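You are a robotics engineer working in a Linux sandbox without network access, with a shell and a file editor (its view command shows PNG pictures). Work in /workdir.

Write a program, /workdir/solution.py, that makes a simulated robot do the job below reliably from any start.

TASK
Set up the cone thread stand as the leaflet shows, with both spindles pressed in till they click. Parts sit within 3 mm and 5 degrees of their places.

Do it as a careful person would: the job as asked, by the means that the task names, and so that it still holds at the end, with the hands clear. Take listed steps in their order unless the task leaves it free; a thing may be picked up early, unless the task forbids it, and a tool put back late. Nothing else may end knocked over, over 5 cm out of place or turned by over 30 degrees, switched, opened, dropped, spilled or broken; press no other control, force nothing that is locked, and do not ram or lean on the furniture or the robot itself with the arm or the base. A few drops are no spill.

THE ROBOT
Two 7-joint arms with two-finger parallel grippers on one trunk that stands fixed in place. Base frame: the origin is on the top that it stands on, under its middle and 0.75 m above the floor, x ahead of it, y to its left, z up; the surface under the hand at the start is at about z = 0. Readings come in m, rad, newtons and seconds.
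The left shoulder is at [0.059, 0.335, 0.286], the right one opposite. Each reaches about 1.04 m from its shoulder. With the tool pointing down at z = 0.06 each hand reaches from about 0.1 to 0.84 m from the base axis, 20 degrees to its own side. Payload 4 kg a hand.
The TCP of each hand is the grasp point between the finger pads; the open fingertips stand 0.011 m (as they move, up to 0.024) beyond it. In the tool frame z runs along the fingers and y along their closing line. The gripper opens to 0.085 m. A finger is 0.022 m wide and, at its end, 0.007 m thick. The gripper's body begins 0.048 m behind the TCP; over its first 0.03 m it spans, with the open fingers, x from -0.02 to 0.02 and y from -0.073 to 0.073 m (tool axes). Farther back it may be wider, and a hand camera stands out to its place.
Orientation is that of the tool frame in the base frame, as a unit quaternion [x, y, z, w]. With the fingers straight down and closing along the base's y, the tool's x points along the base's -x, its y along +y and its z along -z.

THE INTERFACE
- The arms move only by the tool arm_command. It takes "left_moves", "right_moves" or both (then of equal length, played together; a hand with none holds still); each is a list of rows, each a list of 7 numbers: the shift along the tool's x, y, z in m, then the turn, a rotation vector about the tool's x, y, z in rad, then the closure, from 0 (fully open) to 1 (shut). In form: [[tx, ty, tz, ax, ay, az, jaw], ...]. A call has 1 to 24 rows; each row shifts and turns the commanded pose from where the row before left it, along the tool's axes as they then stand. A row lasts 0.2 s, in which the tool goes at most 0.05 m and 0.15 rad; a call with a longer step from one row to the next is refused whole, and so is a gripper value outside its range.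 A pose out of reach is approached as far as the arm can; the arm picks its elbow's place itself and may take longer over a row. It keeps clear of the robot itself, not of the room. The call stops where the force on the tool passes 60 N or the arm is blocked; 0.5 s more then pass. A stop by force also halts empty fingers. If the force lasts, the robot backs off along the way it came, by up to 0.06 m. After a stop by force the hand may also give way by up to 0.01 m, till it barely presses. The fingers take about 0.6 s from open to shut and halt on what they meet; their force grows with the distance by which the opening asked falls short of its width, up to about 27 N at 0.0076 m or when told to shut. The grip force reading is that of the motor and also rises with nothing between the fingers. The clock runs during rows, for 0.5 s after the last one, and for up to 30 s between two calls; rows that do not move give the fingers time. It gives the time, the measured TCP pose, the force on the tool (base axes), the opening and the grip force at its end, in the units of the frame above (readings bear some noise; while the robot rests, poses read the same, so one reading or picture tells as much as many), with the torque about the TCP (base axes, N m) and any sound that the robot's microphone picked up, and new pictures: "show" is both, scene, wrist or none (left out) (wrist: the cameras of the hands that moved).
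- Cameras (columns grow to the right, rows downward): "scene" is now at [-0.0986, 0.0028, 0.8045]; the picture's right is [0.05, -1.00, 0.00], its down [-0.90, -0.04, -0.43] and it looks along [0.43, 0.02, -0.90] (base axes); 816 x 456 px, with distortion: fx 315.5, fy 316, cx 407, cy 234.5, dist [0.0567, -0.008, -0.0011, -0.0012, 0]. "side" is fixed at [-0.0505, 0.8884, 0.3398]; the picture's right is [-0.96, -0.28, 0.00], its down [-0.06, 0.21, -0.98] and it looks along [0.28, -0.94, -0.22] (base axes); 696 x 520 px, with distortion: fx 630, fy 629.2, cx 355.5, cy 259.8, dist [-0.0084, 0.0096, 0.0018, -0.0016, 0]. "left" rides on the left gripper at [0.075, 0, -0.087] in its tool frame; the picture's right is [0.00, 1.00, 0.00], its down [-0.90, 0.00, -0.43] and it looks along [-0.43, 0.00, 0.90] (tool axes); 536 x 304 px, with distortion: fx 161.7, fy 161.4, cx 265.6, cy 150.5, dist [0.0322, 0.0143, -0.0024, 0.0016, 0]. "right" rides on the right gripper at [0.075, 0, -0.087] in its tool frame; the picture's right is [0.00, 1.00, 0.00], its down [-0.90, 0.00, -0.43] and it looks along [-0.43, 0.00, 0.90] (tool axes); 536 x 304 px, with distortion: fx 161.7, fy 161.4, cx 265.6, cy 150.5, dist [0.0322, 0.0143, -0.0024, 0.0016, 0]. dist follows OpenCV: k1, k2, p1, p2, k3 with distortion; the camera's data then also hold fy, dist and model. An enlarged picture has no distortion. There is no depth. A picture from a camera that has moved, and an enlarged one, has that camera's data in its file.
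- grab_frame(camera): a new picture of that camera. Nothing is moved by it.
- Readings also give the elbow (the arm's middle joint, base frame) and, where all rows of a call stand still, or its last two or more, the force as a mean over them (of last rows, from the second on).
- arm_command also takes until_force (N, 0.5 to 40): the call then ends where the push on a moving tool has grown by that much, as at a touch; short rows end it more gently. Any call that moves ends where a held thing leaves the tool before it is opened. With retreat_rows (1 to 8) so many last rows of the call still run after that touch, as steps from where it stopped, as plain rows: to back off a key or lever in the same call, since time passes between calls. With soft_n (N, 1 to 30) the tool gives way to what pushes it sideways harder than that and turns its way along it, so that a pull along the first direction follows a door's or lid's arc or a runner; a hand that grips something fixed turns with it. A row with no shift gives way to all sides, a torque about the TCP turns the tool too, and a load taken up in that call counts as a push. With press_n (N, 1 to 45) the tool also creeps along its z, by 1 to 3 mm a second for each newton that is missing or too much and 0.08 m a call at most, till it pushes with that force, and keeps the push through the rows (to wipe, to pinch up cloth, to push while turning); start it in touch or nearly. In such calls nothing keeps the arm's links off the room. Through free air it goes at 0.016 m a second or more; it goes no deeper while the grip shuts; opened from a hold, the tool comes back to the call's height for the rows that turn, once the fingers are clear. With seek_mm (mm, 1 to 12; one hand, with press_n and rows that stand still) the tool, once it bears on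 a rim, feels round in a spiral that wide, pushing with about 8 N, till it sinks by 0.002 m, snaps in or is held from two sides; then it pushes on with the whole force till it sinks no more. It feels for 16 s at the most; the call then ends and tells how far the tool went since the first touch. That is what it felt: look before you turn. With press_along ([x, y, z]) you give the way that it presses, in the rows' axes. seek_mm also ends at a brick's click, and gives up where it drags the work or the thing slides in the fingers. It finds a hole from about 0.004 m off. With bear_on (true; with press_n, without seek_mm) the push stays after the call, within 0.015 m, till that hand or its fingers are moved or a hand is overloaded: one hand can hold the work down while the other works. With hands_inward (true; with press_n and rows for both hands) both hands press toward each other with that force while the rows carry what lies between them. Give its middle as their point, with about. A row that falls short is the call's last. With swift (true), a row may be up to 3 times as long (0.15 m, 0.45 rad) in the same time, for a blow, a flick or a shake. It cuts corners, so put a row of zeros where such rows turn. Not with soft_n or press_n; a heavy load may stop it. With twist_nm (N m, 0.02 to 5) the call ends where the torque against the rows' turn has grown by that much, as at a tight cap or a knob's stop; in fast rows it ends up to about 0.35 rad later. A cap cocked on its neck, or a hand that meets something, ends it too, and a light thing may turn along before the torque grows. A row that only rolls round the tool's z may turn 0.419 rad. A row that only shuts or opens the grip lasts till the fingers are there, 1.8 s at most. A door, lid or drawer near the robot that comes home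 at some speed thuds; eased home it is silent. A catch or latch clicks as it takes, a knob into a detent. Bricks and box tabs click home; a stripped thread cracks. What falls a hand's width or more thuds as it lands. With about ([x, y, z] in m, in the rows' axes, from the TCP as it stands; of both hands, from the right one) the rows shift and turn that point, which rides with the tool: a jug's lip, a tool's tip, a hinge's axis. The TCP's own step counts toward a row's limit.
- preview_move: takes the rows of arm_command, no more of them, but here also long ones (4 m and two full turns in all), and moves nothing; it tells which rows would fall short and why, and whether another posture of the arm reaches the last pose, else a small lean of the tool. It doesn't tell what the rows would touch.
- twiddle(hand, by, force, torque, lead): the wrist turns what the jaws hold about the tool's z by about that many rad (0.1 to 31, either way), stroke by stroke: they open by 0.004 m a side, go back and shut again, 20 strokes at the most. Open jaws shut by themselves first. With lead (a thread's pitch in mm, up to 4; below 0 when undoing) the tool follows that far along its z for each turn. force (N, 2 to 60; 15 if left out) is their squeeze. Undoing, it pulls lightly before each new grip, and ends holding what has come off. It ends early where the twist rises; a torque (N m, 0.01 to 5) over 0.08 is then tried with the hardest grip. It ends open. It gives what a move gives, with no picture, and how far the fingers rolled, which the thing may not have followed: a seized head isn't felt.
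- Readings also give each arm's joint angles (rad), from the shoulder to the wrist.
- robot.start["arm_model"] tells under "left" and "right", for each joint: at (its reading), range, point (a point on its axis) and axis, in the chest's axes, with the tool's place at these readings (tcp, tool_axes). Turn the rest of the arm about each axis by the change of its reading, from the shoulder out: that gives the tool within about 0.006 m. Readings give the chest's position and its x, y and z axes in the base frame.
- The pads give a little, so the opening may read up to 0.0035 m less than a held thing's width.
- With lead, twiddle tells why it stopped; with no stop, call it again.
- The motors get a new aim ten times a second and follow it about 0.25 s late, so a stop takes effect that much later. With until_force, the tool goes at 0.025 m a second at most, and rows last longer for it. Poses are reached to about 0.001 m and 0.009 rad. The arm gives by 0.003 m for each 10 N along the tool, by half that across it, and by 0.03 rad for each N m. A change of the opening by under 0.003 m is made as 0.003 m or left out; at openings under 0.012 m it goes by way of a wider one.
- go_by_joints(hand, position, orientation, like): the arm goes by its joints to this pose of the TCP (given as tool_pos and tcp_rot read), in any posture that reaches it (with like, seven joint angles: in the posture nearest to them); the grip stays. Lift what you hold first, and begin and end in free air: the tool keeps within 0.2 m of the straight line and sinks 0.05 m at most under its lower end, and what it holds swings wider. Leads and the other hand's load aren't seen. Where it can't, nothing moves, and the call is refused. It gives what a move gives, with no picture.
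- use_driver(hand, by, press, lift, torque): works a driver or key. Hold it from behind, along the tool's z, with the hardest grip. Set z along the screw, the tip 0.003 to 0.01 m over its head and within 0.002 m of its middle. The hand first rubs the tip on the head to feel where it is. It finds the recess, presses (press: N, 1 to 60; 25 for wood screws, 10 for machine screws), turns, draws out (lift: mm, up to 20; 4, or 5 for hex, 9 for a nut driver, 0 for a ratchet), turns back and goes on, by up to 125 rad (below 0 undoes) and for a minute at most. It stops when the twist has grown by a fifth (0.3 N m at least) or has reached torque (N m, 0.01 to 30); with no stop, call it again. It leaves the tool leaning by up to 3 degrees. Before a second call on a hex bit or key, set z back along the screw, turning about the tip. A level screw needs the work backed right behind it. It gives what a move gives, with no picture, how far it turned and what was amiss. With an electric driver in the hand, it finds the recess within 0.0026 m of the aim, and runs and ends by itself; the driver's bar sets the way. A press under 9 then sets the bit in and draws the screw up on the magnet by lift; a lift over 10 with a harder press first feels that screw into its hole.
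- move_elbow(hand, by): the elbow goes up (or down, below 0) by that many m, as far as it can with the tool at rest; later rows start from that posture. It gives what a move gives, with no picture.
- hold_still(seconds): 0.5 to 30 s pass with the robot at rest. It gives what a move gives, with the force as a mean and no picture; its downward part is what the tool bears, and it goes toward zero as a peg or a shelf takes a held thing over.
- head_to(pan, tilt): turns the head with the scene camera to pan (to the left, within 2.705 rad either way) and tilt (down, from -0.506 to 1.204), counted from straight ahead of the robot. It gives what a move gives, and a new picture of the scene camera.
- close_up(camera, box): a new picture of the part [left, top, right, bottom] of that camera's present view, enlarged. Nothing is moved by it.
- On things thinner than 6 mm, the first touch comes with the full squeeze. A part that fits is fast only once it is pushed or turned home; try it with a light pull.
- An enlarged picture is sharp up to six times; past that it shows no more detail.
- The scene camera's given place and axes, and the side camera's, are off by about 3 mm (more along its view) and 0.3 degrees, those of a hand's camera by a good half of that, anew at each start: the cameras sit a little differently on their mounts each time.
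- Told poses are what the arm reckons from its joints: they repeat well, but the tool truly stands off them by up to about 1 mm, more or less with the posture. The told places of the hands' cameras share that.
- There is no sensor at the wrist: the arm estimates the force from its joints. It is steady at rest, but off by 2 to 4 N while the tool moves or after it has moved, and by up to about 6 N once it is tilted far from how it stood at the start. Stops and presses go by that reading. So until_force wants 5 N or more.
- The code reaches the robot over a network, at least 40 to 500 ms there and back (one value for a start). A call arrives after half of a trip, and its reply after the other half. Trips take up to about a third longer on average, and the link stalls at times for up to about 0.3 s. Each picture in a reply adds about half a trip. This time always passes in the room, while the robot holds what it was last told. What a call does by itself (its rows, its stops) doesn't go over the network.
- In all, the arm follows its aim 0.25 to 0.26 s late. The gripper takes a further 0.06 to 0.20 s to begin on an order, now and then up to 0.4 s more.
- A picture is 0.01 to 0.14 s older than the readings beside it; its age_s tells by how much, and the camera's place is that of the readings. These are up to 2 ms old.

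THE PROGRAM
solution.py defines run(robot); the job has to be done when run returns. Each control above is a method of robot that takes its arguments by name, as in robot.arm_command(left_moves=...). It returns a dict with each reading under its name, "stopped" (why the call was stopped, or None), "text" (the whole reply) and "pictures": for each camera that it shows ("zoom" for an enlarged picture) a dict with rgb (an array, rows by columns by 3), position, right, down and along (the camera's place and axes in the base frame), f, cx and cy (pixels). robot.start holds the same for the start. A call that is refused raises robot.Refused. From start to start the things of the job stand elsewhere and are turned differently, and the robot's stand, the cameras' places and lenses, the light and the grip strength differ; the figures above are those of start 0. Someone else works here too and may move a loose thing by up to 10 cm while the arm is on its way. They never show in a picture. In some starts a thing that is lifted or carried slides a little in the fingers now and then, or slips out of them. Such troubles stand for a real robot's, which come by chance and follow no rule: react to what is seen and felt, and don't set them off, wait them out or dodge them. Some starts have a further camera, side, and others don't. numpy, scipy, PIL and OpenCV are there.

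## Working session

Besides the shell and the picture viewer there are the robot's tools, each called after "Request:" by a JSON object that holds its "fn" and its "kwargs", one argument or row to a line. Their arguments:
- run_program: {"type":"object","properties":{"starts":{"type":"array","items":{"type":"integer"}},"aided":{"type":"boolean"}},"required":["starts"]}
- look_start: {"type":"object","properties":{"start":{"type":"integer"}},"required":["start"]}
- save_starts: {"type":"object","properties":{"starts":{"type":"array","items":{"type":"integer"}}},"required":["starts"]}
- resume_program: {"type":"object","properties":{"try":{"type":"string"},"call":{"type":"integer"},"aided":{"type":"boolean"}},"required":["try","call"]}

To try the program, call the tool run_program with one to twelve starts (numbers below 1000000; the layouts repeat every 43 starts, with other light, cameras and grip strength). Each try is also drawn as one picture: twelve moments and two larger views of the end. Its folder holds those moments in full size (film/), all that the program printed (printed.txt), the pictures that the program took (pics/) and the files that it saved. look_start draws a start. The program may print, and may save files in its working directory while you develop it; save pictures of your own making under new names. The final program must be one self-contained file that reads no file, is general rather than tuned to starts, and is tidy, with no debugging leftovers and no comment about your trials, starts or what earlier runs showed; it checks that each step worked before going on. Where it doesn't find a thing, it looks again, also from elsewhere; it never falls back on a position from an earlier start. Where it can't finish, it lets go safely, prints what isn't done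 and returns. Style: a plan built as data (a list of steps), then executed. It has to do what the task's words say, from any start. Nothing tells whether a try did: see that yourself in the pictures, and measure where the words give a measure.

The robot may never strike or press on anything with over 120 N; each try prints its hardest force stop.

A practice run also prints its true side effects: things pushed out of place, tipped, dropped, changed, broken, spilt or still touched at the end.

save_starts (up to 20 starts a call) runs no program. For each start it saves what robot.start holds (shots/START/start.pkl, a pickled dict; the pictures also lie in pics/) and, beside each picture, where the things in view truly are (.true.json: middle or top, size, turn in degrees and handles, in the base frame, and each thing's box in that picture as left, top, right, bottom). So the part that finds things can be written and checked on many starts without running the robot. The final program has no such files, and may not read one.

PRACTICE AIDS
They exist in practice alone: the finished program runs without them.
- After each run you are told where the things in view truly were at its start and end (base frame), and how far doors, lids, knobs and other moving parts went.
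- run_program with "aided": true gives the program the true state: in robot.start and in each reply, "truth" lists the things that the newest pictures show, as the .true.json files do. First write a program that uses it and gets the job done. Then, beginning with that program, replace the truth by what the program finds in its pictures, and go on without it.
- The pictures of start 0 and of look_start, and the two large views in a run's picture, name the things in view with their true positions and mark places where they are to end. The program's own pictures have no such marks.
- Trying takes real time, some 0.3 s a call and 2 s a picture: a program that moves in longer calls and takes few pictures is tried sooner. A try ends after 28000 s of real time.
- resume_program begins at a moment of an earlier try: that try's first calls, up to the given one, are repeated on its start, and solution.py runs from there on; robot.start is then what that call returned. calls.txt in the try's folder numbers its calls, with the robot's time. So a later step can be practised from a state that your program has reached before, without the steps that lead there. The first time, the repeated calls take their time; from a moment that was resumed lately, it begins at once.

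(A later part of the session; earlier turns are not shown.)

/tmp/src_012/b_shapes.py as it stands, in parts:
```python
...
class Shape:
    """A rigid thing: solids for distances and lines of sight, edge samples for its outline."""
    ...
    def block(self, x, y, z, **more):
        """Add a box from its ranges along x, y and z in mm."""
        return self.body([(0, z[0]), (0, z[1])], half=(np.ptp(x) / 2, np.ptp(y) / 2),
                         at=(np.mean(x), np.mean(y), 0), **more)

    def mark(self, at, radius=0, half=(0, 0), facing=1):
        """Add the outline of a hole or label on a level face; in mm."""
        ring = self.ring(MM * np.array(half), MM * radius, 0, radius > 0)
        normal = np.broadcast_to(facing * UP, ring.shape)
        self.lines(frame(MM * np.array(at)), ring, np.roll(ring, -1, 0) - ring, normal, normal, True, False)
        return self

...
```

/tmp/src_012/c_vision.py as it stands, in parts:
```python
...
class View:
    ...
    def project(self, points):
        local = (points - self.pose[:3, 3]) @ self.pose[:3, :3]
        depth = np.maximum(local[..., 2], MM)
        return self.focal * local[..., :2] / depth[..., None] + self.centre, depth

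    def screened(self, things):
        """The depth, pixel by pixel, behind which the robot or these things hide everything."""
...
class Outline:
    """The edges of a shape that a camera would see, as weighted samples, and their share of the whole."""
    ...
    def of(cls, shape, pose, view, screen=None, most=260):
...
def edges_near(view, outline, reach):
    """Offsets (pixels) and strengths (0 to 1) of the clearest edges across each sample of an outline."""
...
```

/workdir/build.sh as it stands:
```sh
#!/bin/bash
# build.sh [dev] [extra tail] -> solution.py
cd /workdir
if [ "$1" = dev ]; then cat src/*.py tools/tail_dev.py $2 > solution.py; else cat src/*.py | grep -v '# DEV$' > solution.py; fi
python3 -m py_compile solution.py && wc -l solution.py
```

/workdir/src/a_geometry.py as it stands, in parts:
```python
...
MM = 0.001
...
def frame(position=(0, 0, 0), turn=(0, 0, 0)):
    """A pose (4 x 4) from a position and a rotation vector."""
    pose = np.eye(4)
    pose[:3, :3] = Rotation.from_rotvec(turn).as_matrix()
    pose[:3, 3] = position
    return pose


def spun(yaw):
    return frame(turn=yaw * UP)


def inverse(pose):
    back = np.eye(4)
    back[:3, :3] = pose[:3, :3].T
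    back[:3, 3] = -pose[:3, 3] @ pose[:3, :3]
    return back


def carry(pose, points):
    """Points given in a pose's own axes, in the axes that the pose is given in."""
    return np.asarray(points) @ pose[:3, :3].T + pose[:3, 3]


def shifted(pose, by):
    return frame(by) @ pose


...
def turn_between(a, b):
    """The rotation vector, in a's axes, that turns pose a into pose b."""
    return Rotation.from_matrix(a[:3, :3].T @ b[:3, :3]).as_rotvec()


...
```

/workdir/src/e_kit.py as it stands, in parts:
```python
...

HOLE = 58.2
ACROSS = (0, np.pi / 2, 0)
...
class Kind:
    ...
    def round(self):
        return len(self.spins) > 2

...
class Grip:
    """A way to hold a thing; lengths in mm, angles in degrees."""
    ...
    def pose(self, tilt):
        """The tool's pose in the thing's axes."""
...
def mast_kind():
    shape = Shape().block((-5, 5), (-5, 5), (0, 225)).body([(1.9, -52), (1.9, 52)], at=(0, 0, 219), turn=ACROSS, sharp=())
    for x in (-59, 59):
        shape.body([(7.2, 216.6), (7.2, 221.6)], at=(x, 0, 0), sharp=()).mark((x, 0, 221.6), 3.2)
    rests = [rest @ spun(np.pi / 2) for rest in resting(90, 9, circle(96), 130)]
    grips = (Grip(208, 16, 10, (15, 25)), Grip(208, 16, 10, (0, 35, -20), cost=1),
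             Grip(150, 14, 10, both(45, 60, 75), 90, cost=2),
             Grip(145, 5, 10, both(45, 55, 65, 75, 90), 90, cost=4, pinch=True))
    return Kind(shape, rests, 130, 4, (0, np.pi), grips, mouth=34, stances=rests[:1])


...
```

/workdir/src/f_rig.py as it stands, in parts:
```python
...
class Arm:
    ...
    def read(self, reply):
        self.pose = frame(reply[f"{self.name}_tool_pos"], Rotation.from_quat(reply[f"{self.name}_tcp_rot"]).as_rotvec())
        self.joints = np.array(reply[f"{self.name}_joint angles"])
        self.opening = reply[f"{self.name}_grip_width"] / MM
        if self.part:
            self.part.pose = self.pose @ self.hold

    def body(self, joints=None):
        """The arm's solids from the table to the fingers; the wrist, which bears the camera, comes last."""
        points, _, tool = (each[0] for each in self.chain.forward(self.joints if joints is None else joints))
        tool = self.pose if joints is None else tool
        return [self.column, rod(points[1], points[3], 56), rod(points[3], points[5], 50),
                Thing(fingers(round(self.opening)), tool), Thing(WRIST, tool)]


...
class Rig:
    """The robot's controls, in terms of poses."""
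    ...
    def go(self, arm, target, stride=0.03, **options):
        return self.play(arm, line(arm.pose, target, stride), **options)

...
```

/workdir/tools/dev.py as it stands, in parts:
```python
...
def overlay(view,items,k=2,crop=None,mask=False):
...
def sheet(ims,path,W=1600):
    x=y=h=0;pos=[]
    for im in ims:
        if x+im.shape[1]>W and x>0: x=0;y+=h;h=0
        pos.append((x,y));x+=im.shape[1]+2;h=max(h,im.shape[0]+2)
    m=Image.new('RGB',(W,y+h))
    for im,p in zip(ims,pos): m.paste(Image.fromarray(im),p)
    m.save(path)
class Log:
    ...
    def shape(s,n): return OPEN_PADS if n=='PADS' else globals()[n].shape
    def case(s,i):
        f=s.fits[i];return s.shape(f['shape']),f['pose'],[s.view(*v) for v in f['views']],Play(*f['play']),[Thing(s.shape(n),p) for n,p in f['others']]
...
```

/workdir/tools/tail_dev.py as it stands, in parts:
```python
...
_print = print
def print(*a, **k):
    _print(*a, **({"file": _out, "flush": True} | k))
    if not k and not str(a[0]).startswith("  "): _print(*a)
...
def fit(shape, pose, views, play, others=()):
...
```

View /tmp/o.png

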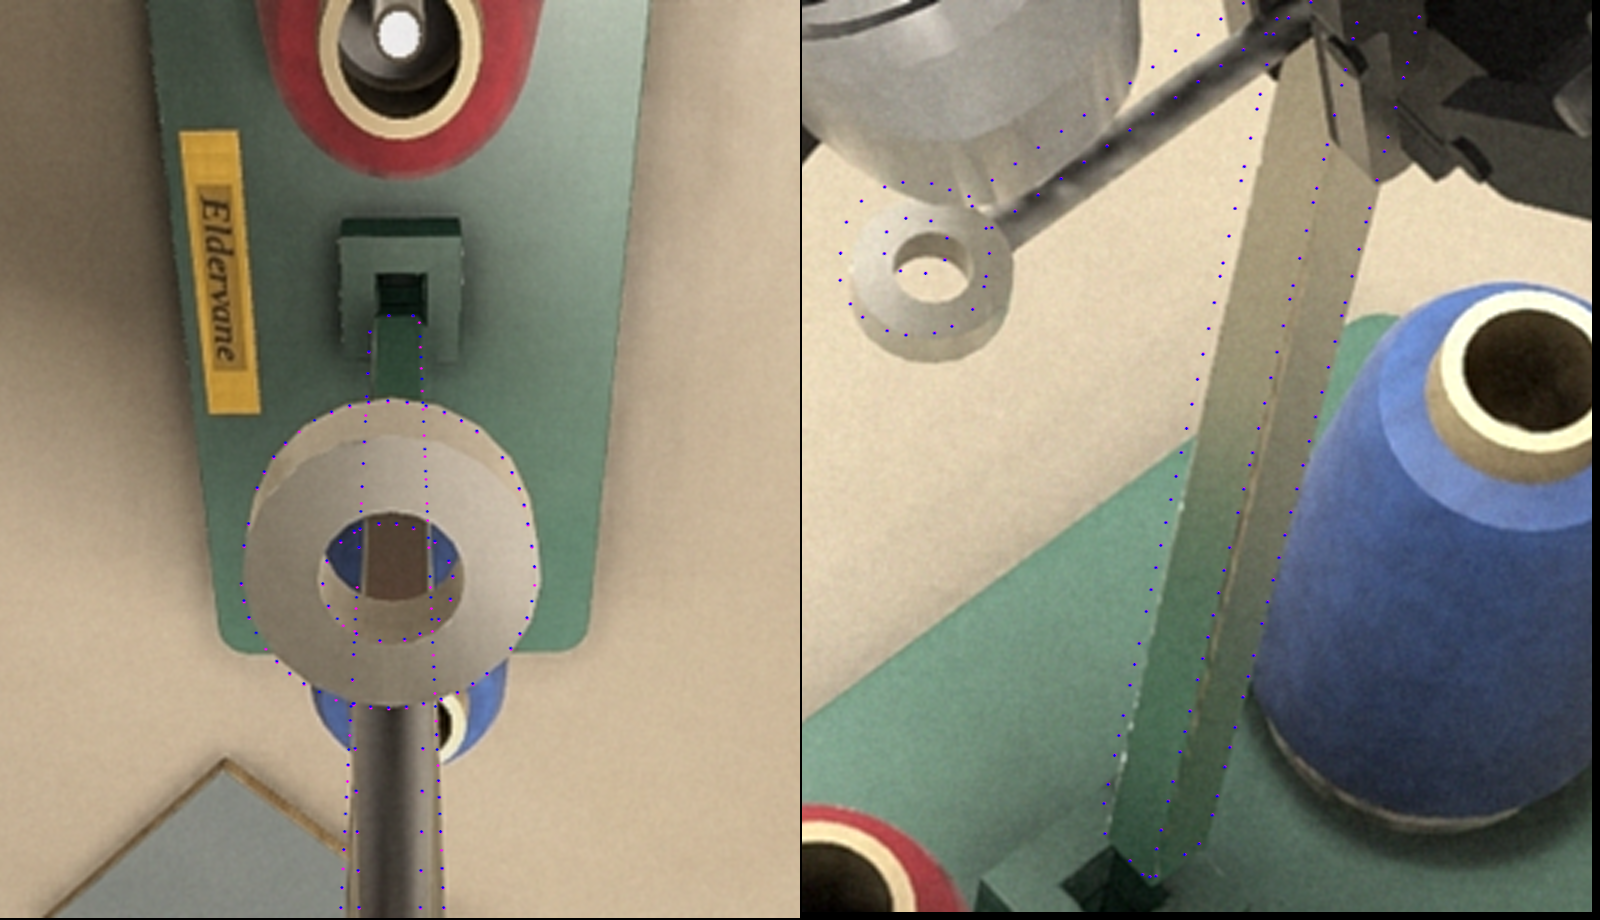

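```bash
cd /workdir && for r in 012_start1 012_start2 013_start7 013_start30 013_start32 013_start40; do echo == $r; awk '/grasp .* mast/{f=1} f' runs/$r/trace.txt | sed -E 's/ +/ /g; s/q \[[^]]*\]//; s/cpu=[0-9]+//' | grep -v preview > /tmp/t.txt; head -2 /tmp/t.txt | cut -c1-100; grep -E "w 0.03" /tmp/t.txt | head -1| cut -c1-100; grep -E "gauge|seated|down|entered|slid" /tmp/t.txt | tail -7 | cut -c1-190; done
```

```text
== 012_start1
== 012_start2
== 013_start7
 grasp right mast tilt 15 cost 0.8
#294 t=367  right 1 {} [0.3195, -0.2138, 0.2225] F [-0.1, -1.0, 1.6] w 0.0101  
#341 t=428  right 1 {} [0.2165, 0.0741, 0.2213] F [-1.7, 0.4, 1.8] w 0.0301  
 fit246 gauge MAST ['r128', 's129', 'l130'] q0.61/0.61 [0.52 0.68 0.66] [0.51 0.39 0.34] at [217. 70.2 47.2] moved [ 1.2 -1.9 -1. ] lean 0.9
 fit250 gauge MAST ['r131', 's132', 'l133'] q0.60/0.60 [0.52 0.58 0.71] [0.52 0.4 0.37] at [214.3 71.5 37.1] moved [-0.2 -0.7 0.8] lean 0.4
 down False [ 1.1 0.4 -9.6] 20.2 False
 down False [ 0.8 0.3 -24. ] 5.8 False
 down True [ 1.4 -0.1 -29.7] 0.1 False
 fit254 gauge MAST ['r134', 's135', 'l136'] q0.60/0.60 [0.59 0.62 0.59] [0.74 0.66 0.48] at [215.1 71.8 5.7] moved [-0. -0.4 -1. ] lean 0.4
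 seated [ 0.3 -0.24 -1.03] 0.4 [0.59 0.62 0.59]
== 013_start30
 grasp right mast tilt 15 cost 1.0
#348 t=436  right 1 {} [0.3067, -0.3399, 0.2209] F [0.0, -0.2, 0.2] w 0.0099  
#370 t=462  right 1 {} [0.2269, -0.0909, 0.2199] F [-2.1, 0.9, 1.8] w 0.0301  
 fit253 gauge MAST ['r139', 's140', 'l141'] q0.59/0.59 [0.43 0.74 0.64] [0.51 0.43 0.33] at [226.3 -92.8 49.6] moved [-0.8 0.4 1.9] lean 0.5
 fit257 gauge MAST ['r142', 's143', 'l144'] q0.60/0.60 [0.49 0.7 0.61] [0.54 0.5 0.38] at [226.3 -93.5 36.5] moved [-0.2 -0.2 -0.5] lean 0.4
 down False [-0.9 -0.1 -9.9] 20.5 False
 down False [ -0.9 0. -25.8] 4.6 False
 down True [ 0.1 0. -30.7] -0.3 False
 fit261 gauge MAST ['r145', 's146', 'l147'] q0.58/0.58 [0.43 0.72 0.59] [0.74 0.77 0.49] at [227.4 -93.4 4.1] moved [ 0.9 -0. -2.2] lean 0.1
 seated [-0.04 -0.91 -2.22] 0.1 [0.43 0.72 0.59]
== 013_start32
 grasp right mast tilt 15 cost 1.0
#340 t=483  right 1 {} [0.3771, -0.4478, 0.2216] F [-1.1, 1.8, -0.9] w 0.01  
#410 t=573  right 1 {} [0.2286, -0.1661, 0.2245] F [-0.5, 1.9, -2.2] w 0.03  
 fit259 gauge MAST ['r147', 's148', 'l149'] q0.70/0.70 [0.66 0.69 0.78] [0.55 0.34 0.28] at [ 225.8 -164.3 36.4] moved [-0.5 1.5 -0.7] lean 0.1
 fit263 gauge MAST ['r150', 's151', 'l152'] q0.68/0.68 [0.64 0.69 0.76] [0.54 0.34 0.27] at [ 226. -164.7 37.6] moved [-1.5 1.6 0.3] lean 0.8
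 down False [ 0.7 0.2 -8.7] 21.2 False
 down False [ 0.3 0.1 -23.7] 6.2 False
 down True [ 0.2 0.1 -23.7] 6.2 False
 fit267 gauge MAST ['r153', 's154', 'l155'] q0.59/0.59 [0.56 0.55 0.7 ] [0.73 0.73 0.36] at [ 227. -167. 8.2] moved [ 0.1 -0.9 1.5] lean 0.4
 seated [ 0.85 -0.34 1.49] 0.4 [0.56 0.55 0.7 ]
== 013_start40
 grasp right mast tilt 15 cost 0.9
#301 t=345  right 1 {} [0.3727, -0.2784, 0.2218] F [-3.1, -0.5, 1.1] w 0.0099  
#326 t=370  right 1 {} [0.3379, 0.0144, 0.2208] F [-0.9, 1.0, 0.5] w 0.0304  
 fit234 gauge MAST ['r120', 's121', 'l122'] q0.68/0.68 [0.46 0.85 0.83] [0.51 0.32 0.4 ] at [340.2 13.1 49.5] moved [0.1 0.4 1.5] lean 0.6
 fit238 gauge MAST ['r123', 's124', 'l125'] q0.68/0.68 [0.47 0.84 0.8 ] [0.53 0.32 0.45] at [339.8 12.2 37. ] moved [ 0.6 -0.2 0.1] lean 0.5
 down False [ 0.4 0.6 -10.4] 19.7 False
 down False [ 0.3 0.6 -25.6] 4.5 False
 down True [ 0.3 0.5 -30.9] -0.8 False
 fit242 gauge MAST ['r126', 's127', 'l128'] q0.61/0.61 [0.47 0.64 0.71] [0.74 0.65 0.73] at [338.3 12. 5.2] moved [-0.4 -0.2 -1.7] lean 0.2
 seated [-0.16 0.4 -1.73] 0.2 [0.47 0.64 0.71]
```

```bash
cd /workdir && cat tools/cal.py; cat > /tmp/z.py <<'E'
exec(open('/workdir/tools/dev.py').read())
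ims=[]
for run,i in (('7',237),('30',253),('40',234),('40',242)):
    L=Log(run)
    sh,p,vs,pl,ot=L.case(i);out=L.fits[i]['out'][0]
    v=vs[0];e=max((carry(out,MM*np.array([x,0,221.6])) for x in(59,-59)),key=lambda q:-np.linalg.norm(q-v.pose[:3,3]))
    c,d=v.project(e);print(run,v.focal,d,np.linalg.norm(e-v.pose[:3,3]));c=c.astype(int);k=3
    a=overlay(v,[(sh,out,(255,0,255))],k);a=cv2.copyMakeBorder(a,400,400,400,400,0);ims.append(a[400+c[1]*k-260:400+c[1]*k+260,400+c[0]*k-195:400+c[0]*k+195])
sheet(ims,'/tmp/o.png')
E
python3 /tmp/z.py
```

```text
exec(open('/workdir/tools/dev.py').read())
D=dataset()
W5=pickle.load(open('/workdir/runs/005_start0/log.pkl','rb'))
def base(hx=98,hy=50,r=8,top=22,hole=59,hr=4.4,bh=13,bt=34,sh=5.5,lx=30,ly=7,lc=-38,z0=2):
    return (Shape().body([(r,z0),(r,top)],half=(hx-r,hy-r)).block((-bh,bh),(-bh,bh),(top,bt)).mark((hole,0,top),hr).mark((-hole,0,top),hr)
       .mark((0,0,bt),half=(sh,sh)).mark((0,lc,top+.5),half=(lx,ly)))
def tune(build,par,cases,rounds=2,step=(0.6,0.2)):
    # cases: (view,pose,play)
    for rd in range(rounds):
        sh=build(**par);ms=[fit(sh,p,[v],pl) for v,p,pl in cases]
        print('quality',np.round([m.quality for m in ms],2))
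        def sc(par):
            sh=build(**par);t=0
            for (v,_,_),m in zip(cases,ms):
                o=Outline.of(sh,m.pose,v,v.screen,500);pl,st=edges_near(v,o,4)
                t+=np.average((st*np.exp(-.5*(pl/(1.5 if rd==0 else 1))**2)).max(1),weights=o.weight)
            return t
        cur=sc(par)
        for k in par:
            for s in (step[0],-step[0],step[1],-step[1]):
                for _ in range(8):
                    q=dict(par);q[k]=round(q[k]+s,2);n=sc(q)
                    if n>cur+1e-4: par,cur=q,n
                    else: break
        print(par,cur/len(cases))
    return par,ms
if __name__=='__main__':
    cases=[]
    for s,d in list(D.items())[:8]:
        P=tpose(truth(d,'thread stand base')[0])
        for p in d['views']:
            if p['tag']=='thread stand base' and p['cam']!='right': cases.append((mkview(p),P,Play((3,3,3),(.4,.4,.6),P)))
    P=frame([0.286,0.059,0],UP*-107*DEG)
    for p in W5[:6]: cases.append((mkview(p),P,Play((2,2,2),(.4,.4,.6),P)))
    t=time.time()
    par,ms=tune(base,dict(hx=98,hy=50,r=8,top=22,hole=59,hr=4.4,bh=13,bt=34,sh=5.5,lx=30,ly=7,lc=-38,z0=2),cases)
    print(time.time()-t)
    print(np.array([(m.pose[:3,3]-c[1][:3,3])*1000 for m,c in zip(ms,cases)]).mean(0))
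    sh=base(**par)
    sheet([overlay(cases[i][0],[(sh,ms[i].pose,(255,0,255))],k,20) for i,k in((0,1),(1,2),(-2,2),(-1,2))],'/tmp/o.png')
7 454.9 0.0687241652980009 0.06949047372481211
30 431.0 0.06438183724856525 0.0652605021144191
40 450.3 0.06904367924271262 0.06993935375029092
40 546.1 0.14186090839491983 0.14907653293368672
```

View /tmp/o.png

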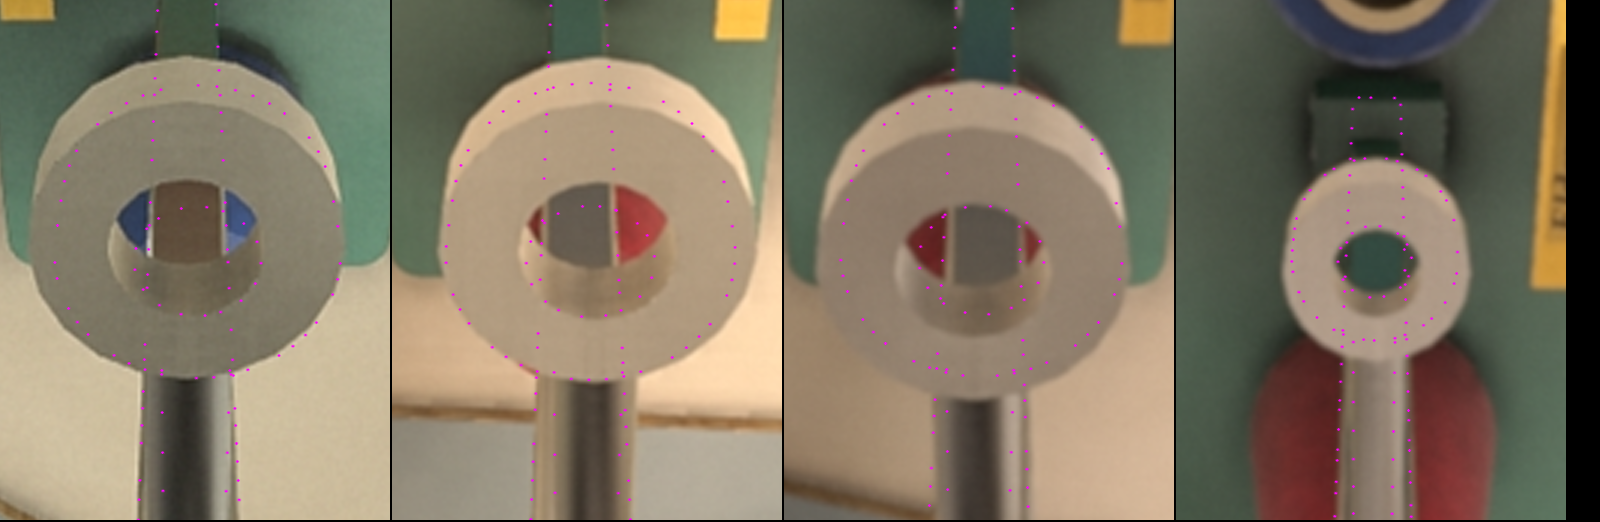

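```bash
cd /workdir && cat > tools/tune.py <<'E'
exec(open('/workdir/tools/dev.py').read())
def cases_of(name,whos,runs,most=30):
    out=[]
    for r in runs:
        L=Log(r)
        for i,f in enumerate(L.fits):
            if f['shape']==name and f['who'] in whos and f['out'][4]>0.4:
                sh,p,vs,pl,ot=L.case(i)
                for v in vs: v.screen=v.screened(ot)
                out.append((r,f['who'],vs,f['out'][0],pl,p))
    return [out[i] for i in np.unique(np.linspace(0,len(out)-1,most).astype(int))]
def tune(build,par,cases,rounds=3,step=(0.4,0.1),fixed=()):
    for rd in range(rounds):
        sh=build(**par);ms=[fit(sh,p,vs,pl) for _,_,vs,p,pl,_ in cases]
        print('quality',np.round(np.mean([m.quality for m in ms]),3),flush=True)
        def sc(par):
            sh=build(**par);t=0
            for c,m in zip(cases,ms):
                for v in c[2]:
                    if v.doubt>0.0011: continue
                    o=Outline.of(sh,m.pose,v,v.screen,300)
                    if len(o.points)<8: continue
                    pl,st=edges_near(v,o,4)
                    t+=np.average((st*np.exp(-.5*(pl/(1.5 if rd==0 else 1))**2)).max(1),weights=o.weight)
            return t
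        cur=sc(par)
        for k in par:
            if k in fixed: continue
            for s in (step[0],-step[0],step[1],-step[1]):
                for _ in range(8):
                    q=dict(par);q[k]=round(q[k]+s,2);n=sc(q)
                    if n>cur+1e-4: par,cur=q,n
                    else: break
        print(par,cur/len(cases),flush=True)
    sh=build(**par);ms=[fit(sh,p,vs,pl) for _,_,vs,p,pl,_ in cases]
    for c,m in zip(cases,ms): print(c[0],c[1],np.round(m.agreed,2),np.round(m.pose[:3,3]*1000,1),'vs old',np.round((m.pose-c[3])[:3,3]*1000,1),'vs prior',np.round((m.pose-c[5])[:3,3]*1000,1))
    return par,ms
E
cat > /tmp/z.py <<'E'
exec(open('/workdir/tools/tune.py').read())
def mast(h=5,r=7.7,x=58.5,z0=216.6,z1=221.6,hr=3.8,rr=2,rz=219):
    s=Shape().block((-h,h),(-h,h),(0,225)).body([(rr,-x+r),(rr,x-r)],at=(0,0,rz),turn=ACROSS,sharp=())
    for xx in(-x,x): s.body([(r,z0),(r,z1)],at=(xx,0,0),sharp=()).mark((xx,0,z1),hr)
    return s
C=cases_of('MAST',('gauge','follow'),['013_start7','013_start30','013_start40','012_start1','012_start2'],24)
tune(mast,dict(r=7.7,x=58.5,z0=216.6,z1=221.6,hr=3.8,rr=2,rz=219,h=5),C)
E
OMP_NUM_THREADS=1 timeout 560 python3 /tmp/z.py
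```

```text
quality 0.669
{'r': 8.0, 'x': 59.1, 'z0': 216.5, 'z1': 221.3, 'hr': 3.8, 'rr': 2.5, 'rz': 219.9, 'h': 4.8} 1.123446609199157
quality 0.699
{'r': 8.1, 'x': 59.2, 'z0': 216.5, 'z1': 221.1, 'hr': 3.8, 'rr': 2.4, 'rz': 220.5, 'h': 4.6} 0.9408126277730778
quality 0.679
{'r': 8.0, 'x': 59.1, 'z0': 216.3, 'z1': 221.3, 'hr': 3.8, 'rr': 2.6, 'rz': 220.5, 'h': 4.8} 0.9031883591416731
013_start7 follow [0.69 0.68] [ 315.2 -214.7    6.2] vs old [-0.4 -0.   0.5] vs prior [-1.1 -1.3 -0.1]
013_start7 follow [0.7] [ 316.9 -213.6    7.2] vs old [0.7 1.1 0.8] vs prior [1.4 1.1 1.5]
013_start7 gauge [0.76 0.6  0.73] [212.9  70.1  49.1] vs old [-0.3  0.1 -0.1] vs prior [-2.5 -0.3  1.7]
013_start7 gauge [0.77 0.59 0.71] [215.4  71.6  36.5] vs old [-1.6 -0.8 -1.2] vs prior [ 0.2  0.1 -0.7]
013_start7 gauge [0.74 0.61 0.76] [213.8  71.2  37.2] vs old [-0.5 -0.3  0. ] vs prior [-0.7 -1.   0.9]
013_start30 follow [0.68 0.71] [ 306.9 -338.1    3.4] vs old [ 1.3 -0.8  0. ] vs prior [ 3.8 -0.2 -1.7]
013_start30 follow [0.66] [ 307.  -338.8    4.9] vs old [ 1.2 -1.2  0.6] vs prior [ 1.3 -1.5  1.5]
013_start30 gauge [0.71 0.77 0.67] [226.6 -92.3  49.1] vs old [ 0.3  0.6 -0.5] vs prior [-0.5  0.9  1.4]
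013_start30 gauge [0.68 0.75 0.62] [226.6 -92.9  36.5] vs old [0.3 0.6 0.1] vs prior [ 0.1  0.5 -0.5]
013_start40 follow [0.57 0.64] [ 374.6 -280.2    5. ] vs old [ 0.  -0.4  0.1] vs prior [ 2.7 -4.8 -1.4]
013_start40 follow [0.56] [ 372.6 -279.     6.6] vs old [-0.1  1.2  1. ] vs prior [0.  0.6 1.1]
013_start40 gauge [0.68 0.79 0.82] [339.9  12.7  50.3] vs old [-0.2 -0.4  0.8] vs prior [-0.2 -0.   2.4]
013_start40 gauge [0.64 0.66 0.73] [338.3  11.8   6.1] vs old [-0.1 -0.2  1. ] vs prior [-0.4 -0.4 -0.8]
012_start1 follow [0.59] [ 360.8 -247.7    5.7] vs old [ 0.9 -2.2  1.1] vs prior [ 2.1 -2.9  1.2]
012_start1 follow [0.59] [ 361.2 -247.2    6.7] vs old [-0.   0.8 -0.2] vs prior [ 0.5 -0.7  0.5]
012_start1 gauge [0.72 0.78 0.76] [311.  -10.1  36.6] vs old [ 0.2 -0.2 -0.5] vs prior [ 0.3 -0.  -0.9]
012_start1 gauge [0.73 0.81 0.77] [312.1 -12.3  37. ] vs old [-0.2 -0.1 -0. ] vs prior [-0.7 -0.1 -0.2]
012_start1 gauge [0.71 0.78 0.76] [312.2 -10.8  37. ] vs old [-0.1 -0.1 -0.1] vs prior [-0.5  0.1 -0.2]
012_start1 gauge [0.69 0.68 0.74] [312.6 -12.    8.6] vs old [ 0.1 -0.2  1.2] vs prior [ 0.2 -0.9  2. ]
012_start2 follow [0.65] [ 374.6 -223.9    7.8] vs old [ 0.2 -1.3 -0.1] vs prior [-2.2 -0.4  5.1]
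012_start2 gauge [0.74 0.63 0.93] [249.2   6.2  38.4] vs old [ 1.3  0.2 -4.4] vs prior [ 4.  -9.  -2.4]
012_start2 gauge [0.74 0.79 0.91] [249.7  14.4  33.3] vs old [ 1.3  1.  -0.8] vs prior [ 1.7  1.5 -4.2]
012_start2 gauge [0.72 0.66 0.94] [246.4  13.4  38.1] vs old [0.5 0.4 1.1] vs prior [ 1.3 -0.1 -0.1]
012_start2 gauge [0.74 0.75 0.84] [246.9  14.5   6.8] vs old [0.4 0.4 0.2] vs prior [0.9 0.7 0.2]
```

```bash
cd /workdir && cat > /tmp/z.py <<'E'
exec(open('/workdir/tools/tune.py').read())
def mast(h=5,r=8,x=58,z=220,t=2.5,hr=3.8,rr=2.5):
    s=Shape().block((-h,h),(-h,h),(0,225)).body([(rr,-x+r),(rr,x-r)],at=(0,0,z),turn=ACROSS,sharp=())
    for xx in(-x,x): s.body([(r,z-t),(r,z+t)],at=(xx,0,0),sharp=()).mark((xx,0,z+t),hr)
    return s
C=cases_of('MAST',('gauge','follow','spot'),['013_start7','013_start30','013_start40','012_start1','012_start2','013_start32'],24)
for x,z in eval(sys.argv[1]):
    sh=mast(x=x,z=z,h=4.85);ms=[fit(sh,p,vs,pl) for _,_,vs,p,pl,_ in C]
    print(x,z,np.round([np.mean([m.quality for m,c in zip(ms,C) if c[1]==w]) for w in('gauge','follow','spot')],3),'z follow',np.round([m.pose[2,3]*1000 for m,c in zip(ms,C) if c[1]!='gauge'],1),flush=True)
E
export OMP_NUM_THREADS=1; python3 /tmp/z.py "[(58,z) for z in (218,219,220,221,222)]" & python3 /tmp/z.py "[(59,z) for z in (218,219,220,221,222)]"; wait
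```

```text
58 218 [0.768 0.657 0.779] z follow [7.5 8.4 6.8 5.9 7.5 7.6 8.1 7.4 9.  7.6 8.1]
59 218 [0.749 0.656 0.741] z follow [4.4 7.6 2.9 5.  3.8 7.  4.4 6.4 8.3 5.1 7.5]
58 219 [0.766 0.65  0.764] z follow [6.5 7.7 5.8 5.9 6.5 7.  7.1 7.8 8.2 7.  8. ]
59 219 [0.747 0.653 0.74 ] z follow [3.3 6.9 2.  5.  2.8 6.4 3.3 6.7 7.8 4.5 7.5]
58 220 [0.763 0.637 0.753] z follow [5.6 6.6 4.9 4.4 5.6 6.2 6.1 7.9 8.  6.  8. ]
59 220 [0.748 0.636 0.731] z follow [2.3 6.2 1.1 4.  1.8 5.5 2.4 7.1 7.1 3.5 7.5]
58 221 [0.756 0.625 0.752] z follow [4.7 5.8 3.9 3.6 4.6 5.4 5.2 5.5 6.9 5.  5.5]
59 221 [0.742 0.634 0.716] z follow [2.7 5.2 0.1 3.  0.9 4.8 1.5 4.7 6.1 2.5 7.3]
58 222 [0.751 0.637 0.745] z follow [3.7 5.  2.9 2.7 3.6 4.5 4.2 4.4 5.9 4.  3.9]
59 222 [0.742 0.631 0.716] z follow [ 0.5  4.4 -0.8  2.1 -0.1  3.9  0.4  3.9  5.   1.5  4.3]
```

```bash
cd /workdir && python3 - <<'E'
import re
p='src/e_kit.py';s=open(p).read()
old=s[s.index("    shape = Shape().block((-5, 5), (-5, 5), (0, 225))"):s.index("    rests = [rest @ spun(np.pi / 2)")]
new='''    shape = Shape().block((-4.9, 4.9), (-4.9, 4.9), (0, 225))
    shape.body([(2.5, -50), (2.5, 50)], at=(0, 0, 218.5), turn=ACROSS, sharp=())
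    for x in (-HOLE, HOLE):
        shape.body([(8, 216), (8, 221)], at=(x, 0, 0), sharp=()).mark((x, 0, 221), 3.8)
'''
s=s.replace(old,new).replace("HOLE = 58.2","HOLE = 58");open(p,'w').write(s)
E
for r in runs/013_start* runs/012_start*; do echo -n "${r:5}: "; grep -E "^ +seated" $r/trace.txt | sed -E 's/ +/ /g; s/seated//; s/\[ /[/g' | awk -F']' '{printf "%s]", $1} END{print ""}'; done
for r in runs/013_start{7,30,32,40}; do echo "${r:5}: "; grep -E "^ +(down True|sought|grasp)" $r/trace.txt | sed -E 's/ +/ /g; s/\[ /[/g' | tr '\n' ';' | cut -c1-900; echo; done
```

```text
013_start17:   [0.44 0.04 0.19]  [0.27 0.1 1.15]  [-0.01 -0.4 1.11]  [0.57 0.06 1.05]
013_start24:   [-0.25 -0.02 1.52]  [0.03 -0.06 0.6 ]  [-0.58 0.28 0.73]  [0.01 0.04 0.97]  [0.07 -0.79 0.57]
013_start27:   [0.19 0.09 0.03]  [-0.17 0.27 1.2 ]  [0.33 -0.16 1.05]  [0.42 -0.53 0.62]
013_start30:   [-0.03 0.12 1.67]  [-0.12 0.04 0.08]  [-0.42 0.21 0.62]  [0.21 0.32 0.55]  [0.29 -0.21 0.2 ]  [0.73 0.14 0.52]  [-0.04 -0.91 -2.22]
013_start32:   [-0.01 0.14 -0.01]  [0.14 -0.27 1.32]  [0.28 -0.01 0.75]  [0.7 0.26 1.43]  [-0.76 0.16 0.4 ]  [1.23 1. 1.01]  [0.85 -0.34 1.49]
013_start35:   [0.12 -0.1 0.41]  [-0. -0.4 0.52]  [-0.66 0.24 1.2 ]  [-0.35 0.76 0.81]
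013_start40:   [0.12 0.21 0.56]  [-0.19 0.05 0.14]  [-0.12 -0.59 0.44]  [-0.14 -0.76 0.64]  [-0.08 0.66 0.39]  [-0.68 -0.03 0.33]  [-0.16 0.4 -1.73]
013_start42:   [-0.06 -0.1 0.28]  [0.18 0.13 0.3 ]  [0.36 -0.21 0.76]  [0.18 -0.16 0.53]
013_start7:   [-0.2 -0.05 0.65]  [0.11 0.06 0.58]  [0.27 -0.33 0.84]  [-0.37 -0.48 0.67]  [-0.74 -0.09 0.5 ]  [-1.11 0.12 0.77]  [0.3 -0.24 -1.03]
013_start8:   [0.02 0.01 0.32]  [-0.07 -0.04 0.28]  [-0.3 0.12 0.34]  [-0.37 -0.3 0.63]
012_start1:   [0.08 -0.01 0.2 ]  [0.1 0.06 0.38]  [0.23 -0.18 0.9 ]  [-0.08 -0.64 0.57]  [-0. 0.83 1.21]  [-0.89 -0.41 1.63]  [0.23 -0.68 0.83]
012_start2:   [0.05 -0.16 0.19]  [0.01 0.01 0.62]  [0.55 -0.33 1.03]  [0.41 0.7 0.74]  [-0.44 0.97 1.74]  [-0.44 0.58 1.94]  [-0.12 0.62 -0.02]
012_start5:   [0.06 0.19 0.49]
013_start7: 
 grasp left spindle tilt 29 cost 1.4; down True [-0.4 -0.5 -16.6] 0.4 True; grasp left spindle tilt 15 cost 0.9; down True [-0.6 -0.2 -15.6] 1.7 False; grasp left holder tilt 29 cost 3.4; down True [0. 0.5 -74.9] 1.2 False; grasp left holder tilt 29 cost 3.8; down True [-0.8 0.4 -74.8] 1.2 False; grasp right red cone tilt 45 cost 2.3; down True [0. 0.4 -70.5] 1.2 False; grasp left blue cone tilt 55 cost 6.6; down True [0.3 0.2 -70. ] 1.8 False; grasp right mast tilt 15 cost 0.8; down True [0.1 -0.1 -2.9] 27.5 False; sought [-0.4 2.2 -3.3]; down True [1.4 -0.1 -29.7] 0.1 False;

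013_start30: 
 grasp left spindle tilt 15 cost 1.1; down True [-0.1 -0.4 -15. ] 1.4 False; grasp left spindle tilt 15 cost 0.9; down True [0.3 -0.2 -17.7] -0.2 True; grasp right blue cone tilt 45 cost 3.8; grasp left holder tilt 29 cost 2.7; down True [-0.2 -0.2 -74.7] 0.8 False; grasp right holder tilt 15 cost 2.9; down True [0.2 0.3 -75.3] 1.1 False; grasp right red cone tilt 45 cost 1.7; grasp right red cone tilt 45 cost 1.7; down True [1.4 -0. -71.7] 0.2 False; grasp right blue cone tilt 45 cost 2.5; down True [-0.3 0.6 -71.9] 0.7 False; grasp right mast tilt 15 cost 1.0; down True [0.1 0. -30.7] -0.3 False;

013_start32: 
 grasp left spindle tilt 0 cost 0.9; down True [0.3 -0.7 -15. ] 1.4 False; grasp left spindle tilt 0 cost 0.5; down True [-0.4 -0.2 -15.5] 1.0 False; grasp right holder tilt 29 cost 2.8; down True [-0.2 -0.2 -75.2] 0.7 False; grasp left holder tilt 15 cost 2.6; down True [0.3 -0.4 -75.3] 0.5 False; grasp left red cone tilt 95 cost 6.8; grasp left red cone tilt 65 cost 3.5; down True [-0.2 1.2 -70.8] 0.9 False; grasp left blue cone tilt 95 cost 3.6; grasp right blue cone tilt 65 cost 3.4; down True [0. 0.5 -66.2] 6.2 False; grasp right mast tilt 15 cost 1.0; down True [0.1 0.5 -0.2] 33.1 False; sought [0.1 2.4 -0.4]; down True [0.2 0.1 -23.7] 6.2 False;

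013_start40: 
 grasp left spindle tilt 15 cost 0.7; down True [-0.7 -0.2 -15.6] 0.6 True; grasp left spindle tilt 15 cost 0.7; down True [-1.3 0.3 -17.1] 0.4 True; grasp left holder tilt 15 cost 2.6; down True [-0.6 0.5 -76.3] 0.1 False; grasp left holder tilt 29 cost 3.1; down True [0.1 0.5 -73.8] 1.3 False; grasp right red cone tilt 29 cost 2.2; down True [-1.1 -0.6 -70.7] 0.9 False; grasp left blue cone tilt 65 cost 5.4; down True [-0.6 -0.7 -70.5] 0.6 False; grasp right mast tilt 15 cost 0.9; down True [0.3 0.5 -30.9] -0.8 False;
```

```bash
cd /workdir && ls runs/013_start7; sed -n 311,316p runs/013_start7/calls.txt | cut -c1-400
```

```text
calls.txt
film
film.png
log.pkl
pics
printed.txt
solution.py
trace.txt
311 383.3 s arm_command
312 384.2 s arm_command
313 385.2 s arm_command
314 386.1 s arm_command
315 386.9 s arm_command
316 388.8 s arm_command
```

```bash
cd /workdir && cat > /tmp/exp.py <<'E'
def run(robot):
    rig=Rig(robot);arm=rig.arms[1]
    goal=frame((0.23,-0.1,0.04),(0,0,-1.0));hold=inverse(Grip(208,16,10,()).pose(15))
    best=None
    for yaw in (0.5,):
        tool=frame((0.3,-0.1,0.08),(0,0,yaw))@inverse(hold)
    rig.go(arm,tool)
    cmd=None
    def step(d,n=1,tag='',**o):
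        nonlocal cmd
        loc=(np.array(d)*MM/n)@cmd[:3,:3]
        r=robot.arm_command(right_moves=[[*loc,0,0,0,0]]*n,**o);arm.read(r);cmd=shifted(cmd,np.array(d)*MM)
        _print(tag,np.round((arm.pose-cmd)[:3,3]*1000,2),np.round(turn_between(cmd,arm.pose)*1000,1),'foot',np.round((arm.pose@hold-cmd@hold)[:3,3]*1000,2),r['stopped'] or '')
    cmd=tool
    for i in range(3): step((0,0,0),tag='still')
    for i in range(8): step((0,0,-1.5),tag='down1.5',until_force=7)
    for i in range(3): step((0,0,10),tag='up10');step((0,0,-10),7,tag='down10',until_force=7)
    for i in range(8): step((0.4,0,0),tag='x.4')
    for i in range(8): step((0,0.4,0),tag='y.4')
    for i in range(5): step((0,-0.4,0),tag='-y.4')
    step((0,0,0),10,tag='still10')
E
./build.sh dev /tmp/exp.py
```

```text
1812 solution.py
```

Request:
{"fn": "run_program", "kwargs": {
  "starts": [7],
  "aided": true
}}

```text
start 7: the program ran to its end; ended at 45 s after 40 calls; force stops 0; side effects: none; picture: runs/014_start7/film.png
truly, at the start (base frame, m): thread stand base middle [0.216, 0.073, 0.017], turned -54.0 degrees; cone holder middle [0.145, 0.232, 0.019], turned 156.0 degrees; thread cone middle [0.092, -0.215, 0.043], turned 116.0 degrees; cone holder middle [0.359, 0.258, 0.027], turned -59.0 degrees; thread cone middle [0.137, -0.021, 0.023], turned -48.0 degrees; guide mast middle [0.318, -0.214, 0.121], turned -92.0 degrees; spindle middle [0.332, 0.355, 0.051], turned -95.0 degrees; spindle middle [0.327, 0.305, 0.051], turned -95.0 degrees; thread stand leaflet middle [0.507, -0.015, 0.133], turned -83.0 degrees; spindle board middle [0.273, 0.31, 0.012], turned -95.0 degrees; doll quilt middle [0.384, 0.514, 0.021], its own corners [[0.357, 0.55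, 0.001], [0.293, 0.418, 0.013], [0.444, 0.426, 0.001], [0.398, 0.603, 0.005]], 28% lying open; thread cone board middle [0.258, -0.212, 0.017], turned -92.0 degrees
truly, at the end (base frame, m): thread stand base middle [0.216, 0.073, 0.017], turned -54.0 degrees; cone holder middle [0.145, 0.232, 0.019], turned 156.0 degrees; thread cone middle [0.092, -0.215, 0.043], turned 116.0 degrees; cone holder middle [0.359, 0.258, 0.027], turned -59.0 degrees; thread cone middle [0.137, -0.021, 0.023], turned -48.0 degrees; guide mast middle [0.318, -0.214, 0.121], turned -92.0 degrees; spindle middle [0.332, 0.355, 0.051], turned -95.0 degrees; spindle middle [0.327, 0.305, 0.051], turned -95.0 degrees; thread stand leaflet middle [0.507, -0.015, 0.133], turned -83.0 degrees; thread cone board middle [0.258, -0.212, 0.017], turned -92.0 degrees; spindle board middle [0.273, 0.31, 0.012], turned -95.0 degrees; doll quilt middle [0.384, 0.514, 0.021], its own corners [[0.357, 0.55, 0.001], [0.293, 0.418, 0.013], [0.444, 0.426, 0.001], [0.398, 0.603, 0.005]], 28% lying open
 
still [ 0.04  0.18 -0.22] [-0.7 -1.4  2.8] foot [-0.07 -0.23 -0.22] 
down1.5 [0.44 0.18 0.28] [-0.7 -1.4  2.8] foot [ 0.33 -0.23  0.28] 
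down1.5 [ 0.04  0.28 -0.32] [-0.7 -1.4  2.8] foot [-0.07 -0.13 -0.32] 
down1.5 [-0.16  0.48  0.18] [-0.7 -1.4  2.8] foot [-0.27  0.07  0.18] 
down1.5 [0.14 0.28 0.58] [-0.7 -1.4  2.8] foot [ 0.03 -0.13  0.58] 
down1.5 [-0.06  0.08 -0.02] [-0.7 -1.4  2.8] foot [-0.17 -0.33 -0.02] 
down1.5 [-0.16  0.08  0.28] [-0.7 -1.4  2.8] foot [-0.27 -0.33  0.28] 
down1.5 [-0.06  0.18  0.28] [-0.7 -1.4  2.8] foot [-0.17 -0.23  0.28] 
down1.5 [0.04 0.18 0.58] [-0.7 -1.4  2.8] foot [-0.07 -0.23  0.58] 
up10 [-0.16  0.08  0.48] [-1.2  0.6  2.9] foot [ 0.14 -0.22  0.48] 
down10 [ 0.74  0.08 -0.02] [-0.7 -1.4  2.8] foot [ 0.63 -0.33 -0.02] 
up10 [0.74 0.08 0.28] [-1.2  0.6  2.9] foot [ 1.04 -0.22  0.28] 
down10 [ 0.34 -0.02  0.08] [-0.7 -1.4  2.8] foot [ 0.23 -0.43  0.08] 
up10 [ 0.34 -0.12  0.08] [-1.2  0.6  2.9] foot [ 0.64 -0.42  0.08] 
down10 [ 0.14 -0.02 -0.02] [-0.7 -1.4  2.8] foot [ 0.03 -0.43 -0.02] 
x.4 [-0.26 -0.02  0.08] [-0.7 -1.4  2.8] foot [-0.37 -0.43  0.08] 
x.4 [ 0.64  0.08 -0.12] [-0.7 -1.4  2.8] foot [ 0.53 -0.33 -0.12] 
x.4 [ 0.24  0.18 -0.12] [-0.7 -1.4  2.8] foot [ 0.13 -0.23 -0.12] 
x.4 [-0.26  0.18 -0.12] [-0.7 -1.4  2.8] foot [-0.37 -0.23 -0.12] 
x.4 [-0.16  0.28 -0.12] [-0.7 -1.4  2.8] foot [-0.27 -0.13 -0.12] 
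x.4 [0.24 0.28 0.08] [-0.7 -1.4  2.8] foot [ 0.13 -0.13  0.08] 
x.4 [-0.16  0.38  0.08] [-0.7 -1.4  2.8] foot [-0.27 -0.03  0.08] 
x.4 [ 0.44  0.28 -0.02] [-0.7 -1.4  2.8] foot [ 0.33 -0.13 -0.02] 
y.4 [ 0.44 -0.12 -0.12] [-0.7 -1.4  2.8] foot [ 0.33 -0.53 -0.12] 
y.4 [0.34 0.68 0.08] [-0.7 -1.4  2.8] foot [0.23 0.27 0.08] 
y.4 [ 0.34  0.18 -0.02] [-0.7 -1.4  2.8] foot [ 0.23 -0.23 -0.02] 
y.4 [ 0.34 -0.22  0.08] [-0.7 -1.4  2.8] foot [ 0.23 -0.63  0.08] 
y.4 [0.34 0.48 0.18] [-0.7 -1.4  2.8] foot [0.23 0.07 0.18] 
y.4 [ 0.34 -0.02  0.18] [-0.7 -1.4  2.8] foot [ 0.23 -0.43  0.18] 
y.4 [ 0.34  0.68 -0.12] [-0.7 -1.4  2.8] foot [ 0.23  0.27 -0.12] 
y.4 [ 0.34  0.18 -0.12] [-0.7 -1.4  2.8] foot [ 0.23 -0.23 -0.12] 
-y.4 [ 0.34  0.58 -0.12] [-0.7 -1.4  2.8] foot [ 0.23  0.17 -0.12] 
-y.4 [ 0.34  0.98 -0.12] [-0.7 -1.4  2.8] foot [ 0.23  0.57 -0.12] 
-y.4 [0.34 0.28 0.08] [-0.7 -1.4  2.8] foot [ 0.23 -0.13  0.08] 
-y.4 [0.34 0.78 0.08] [-0.7 -1.4  2.8] foot [0.23 0.37 0.08] 
-y.4 [ 0.24  0.08 -0.22] [-0.7 -1.4  2.8] foot [ 0.13 -0.33 -0.22] 
still10 [ 0.14  0.18 -0.22] [-0.7 -1.4  2.8] foot [ 0.03 -0.23 -0.22]
```

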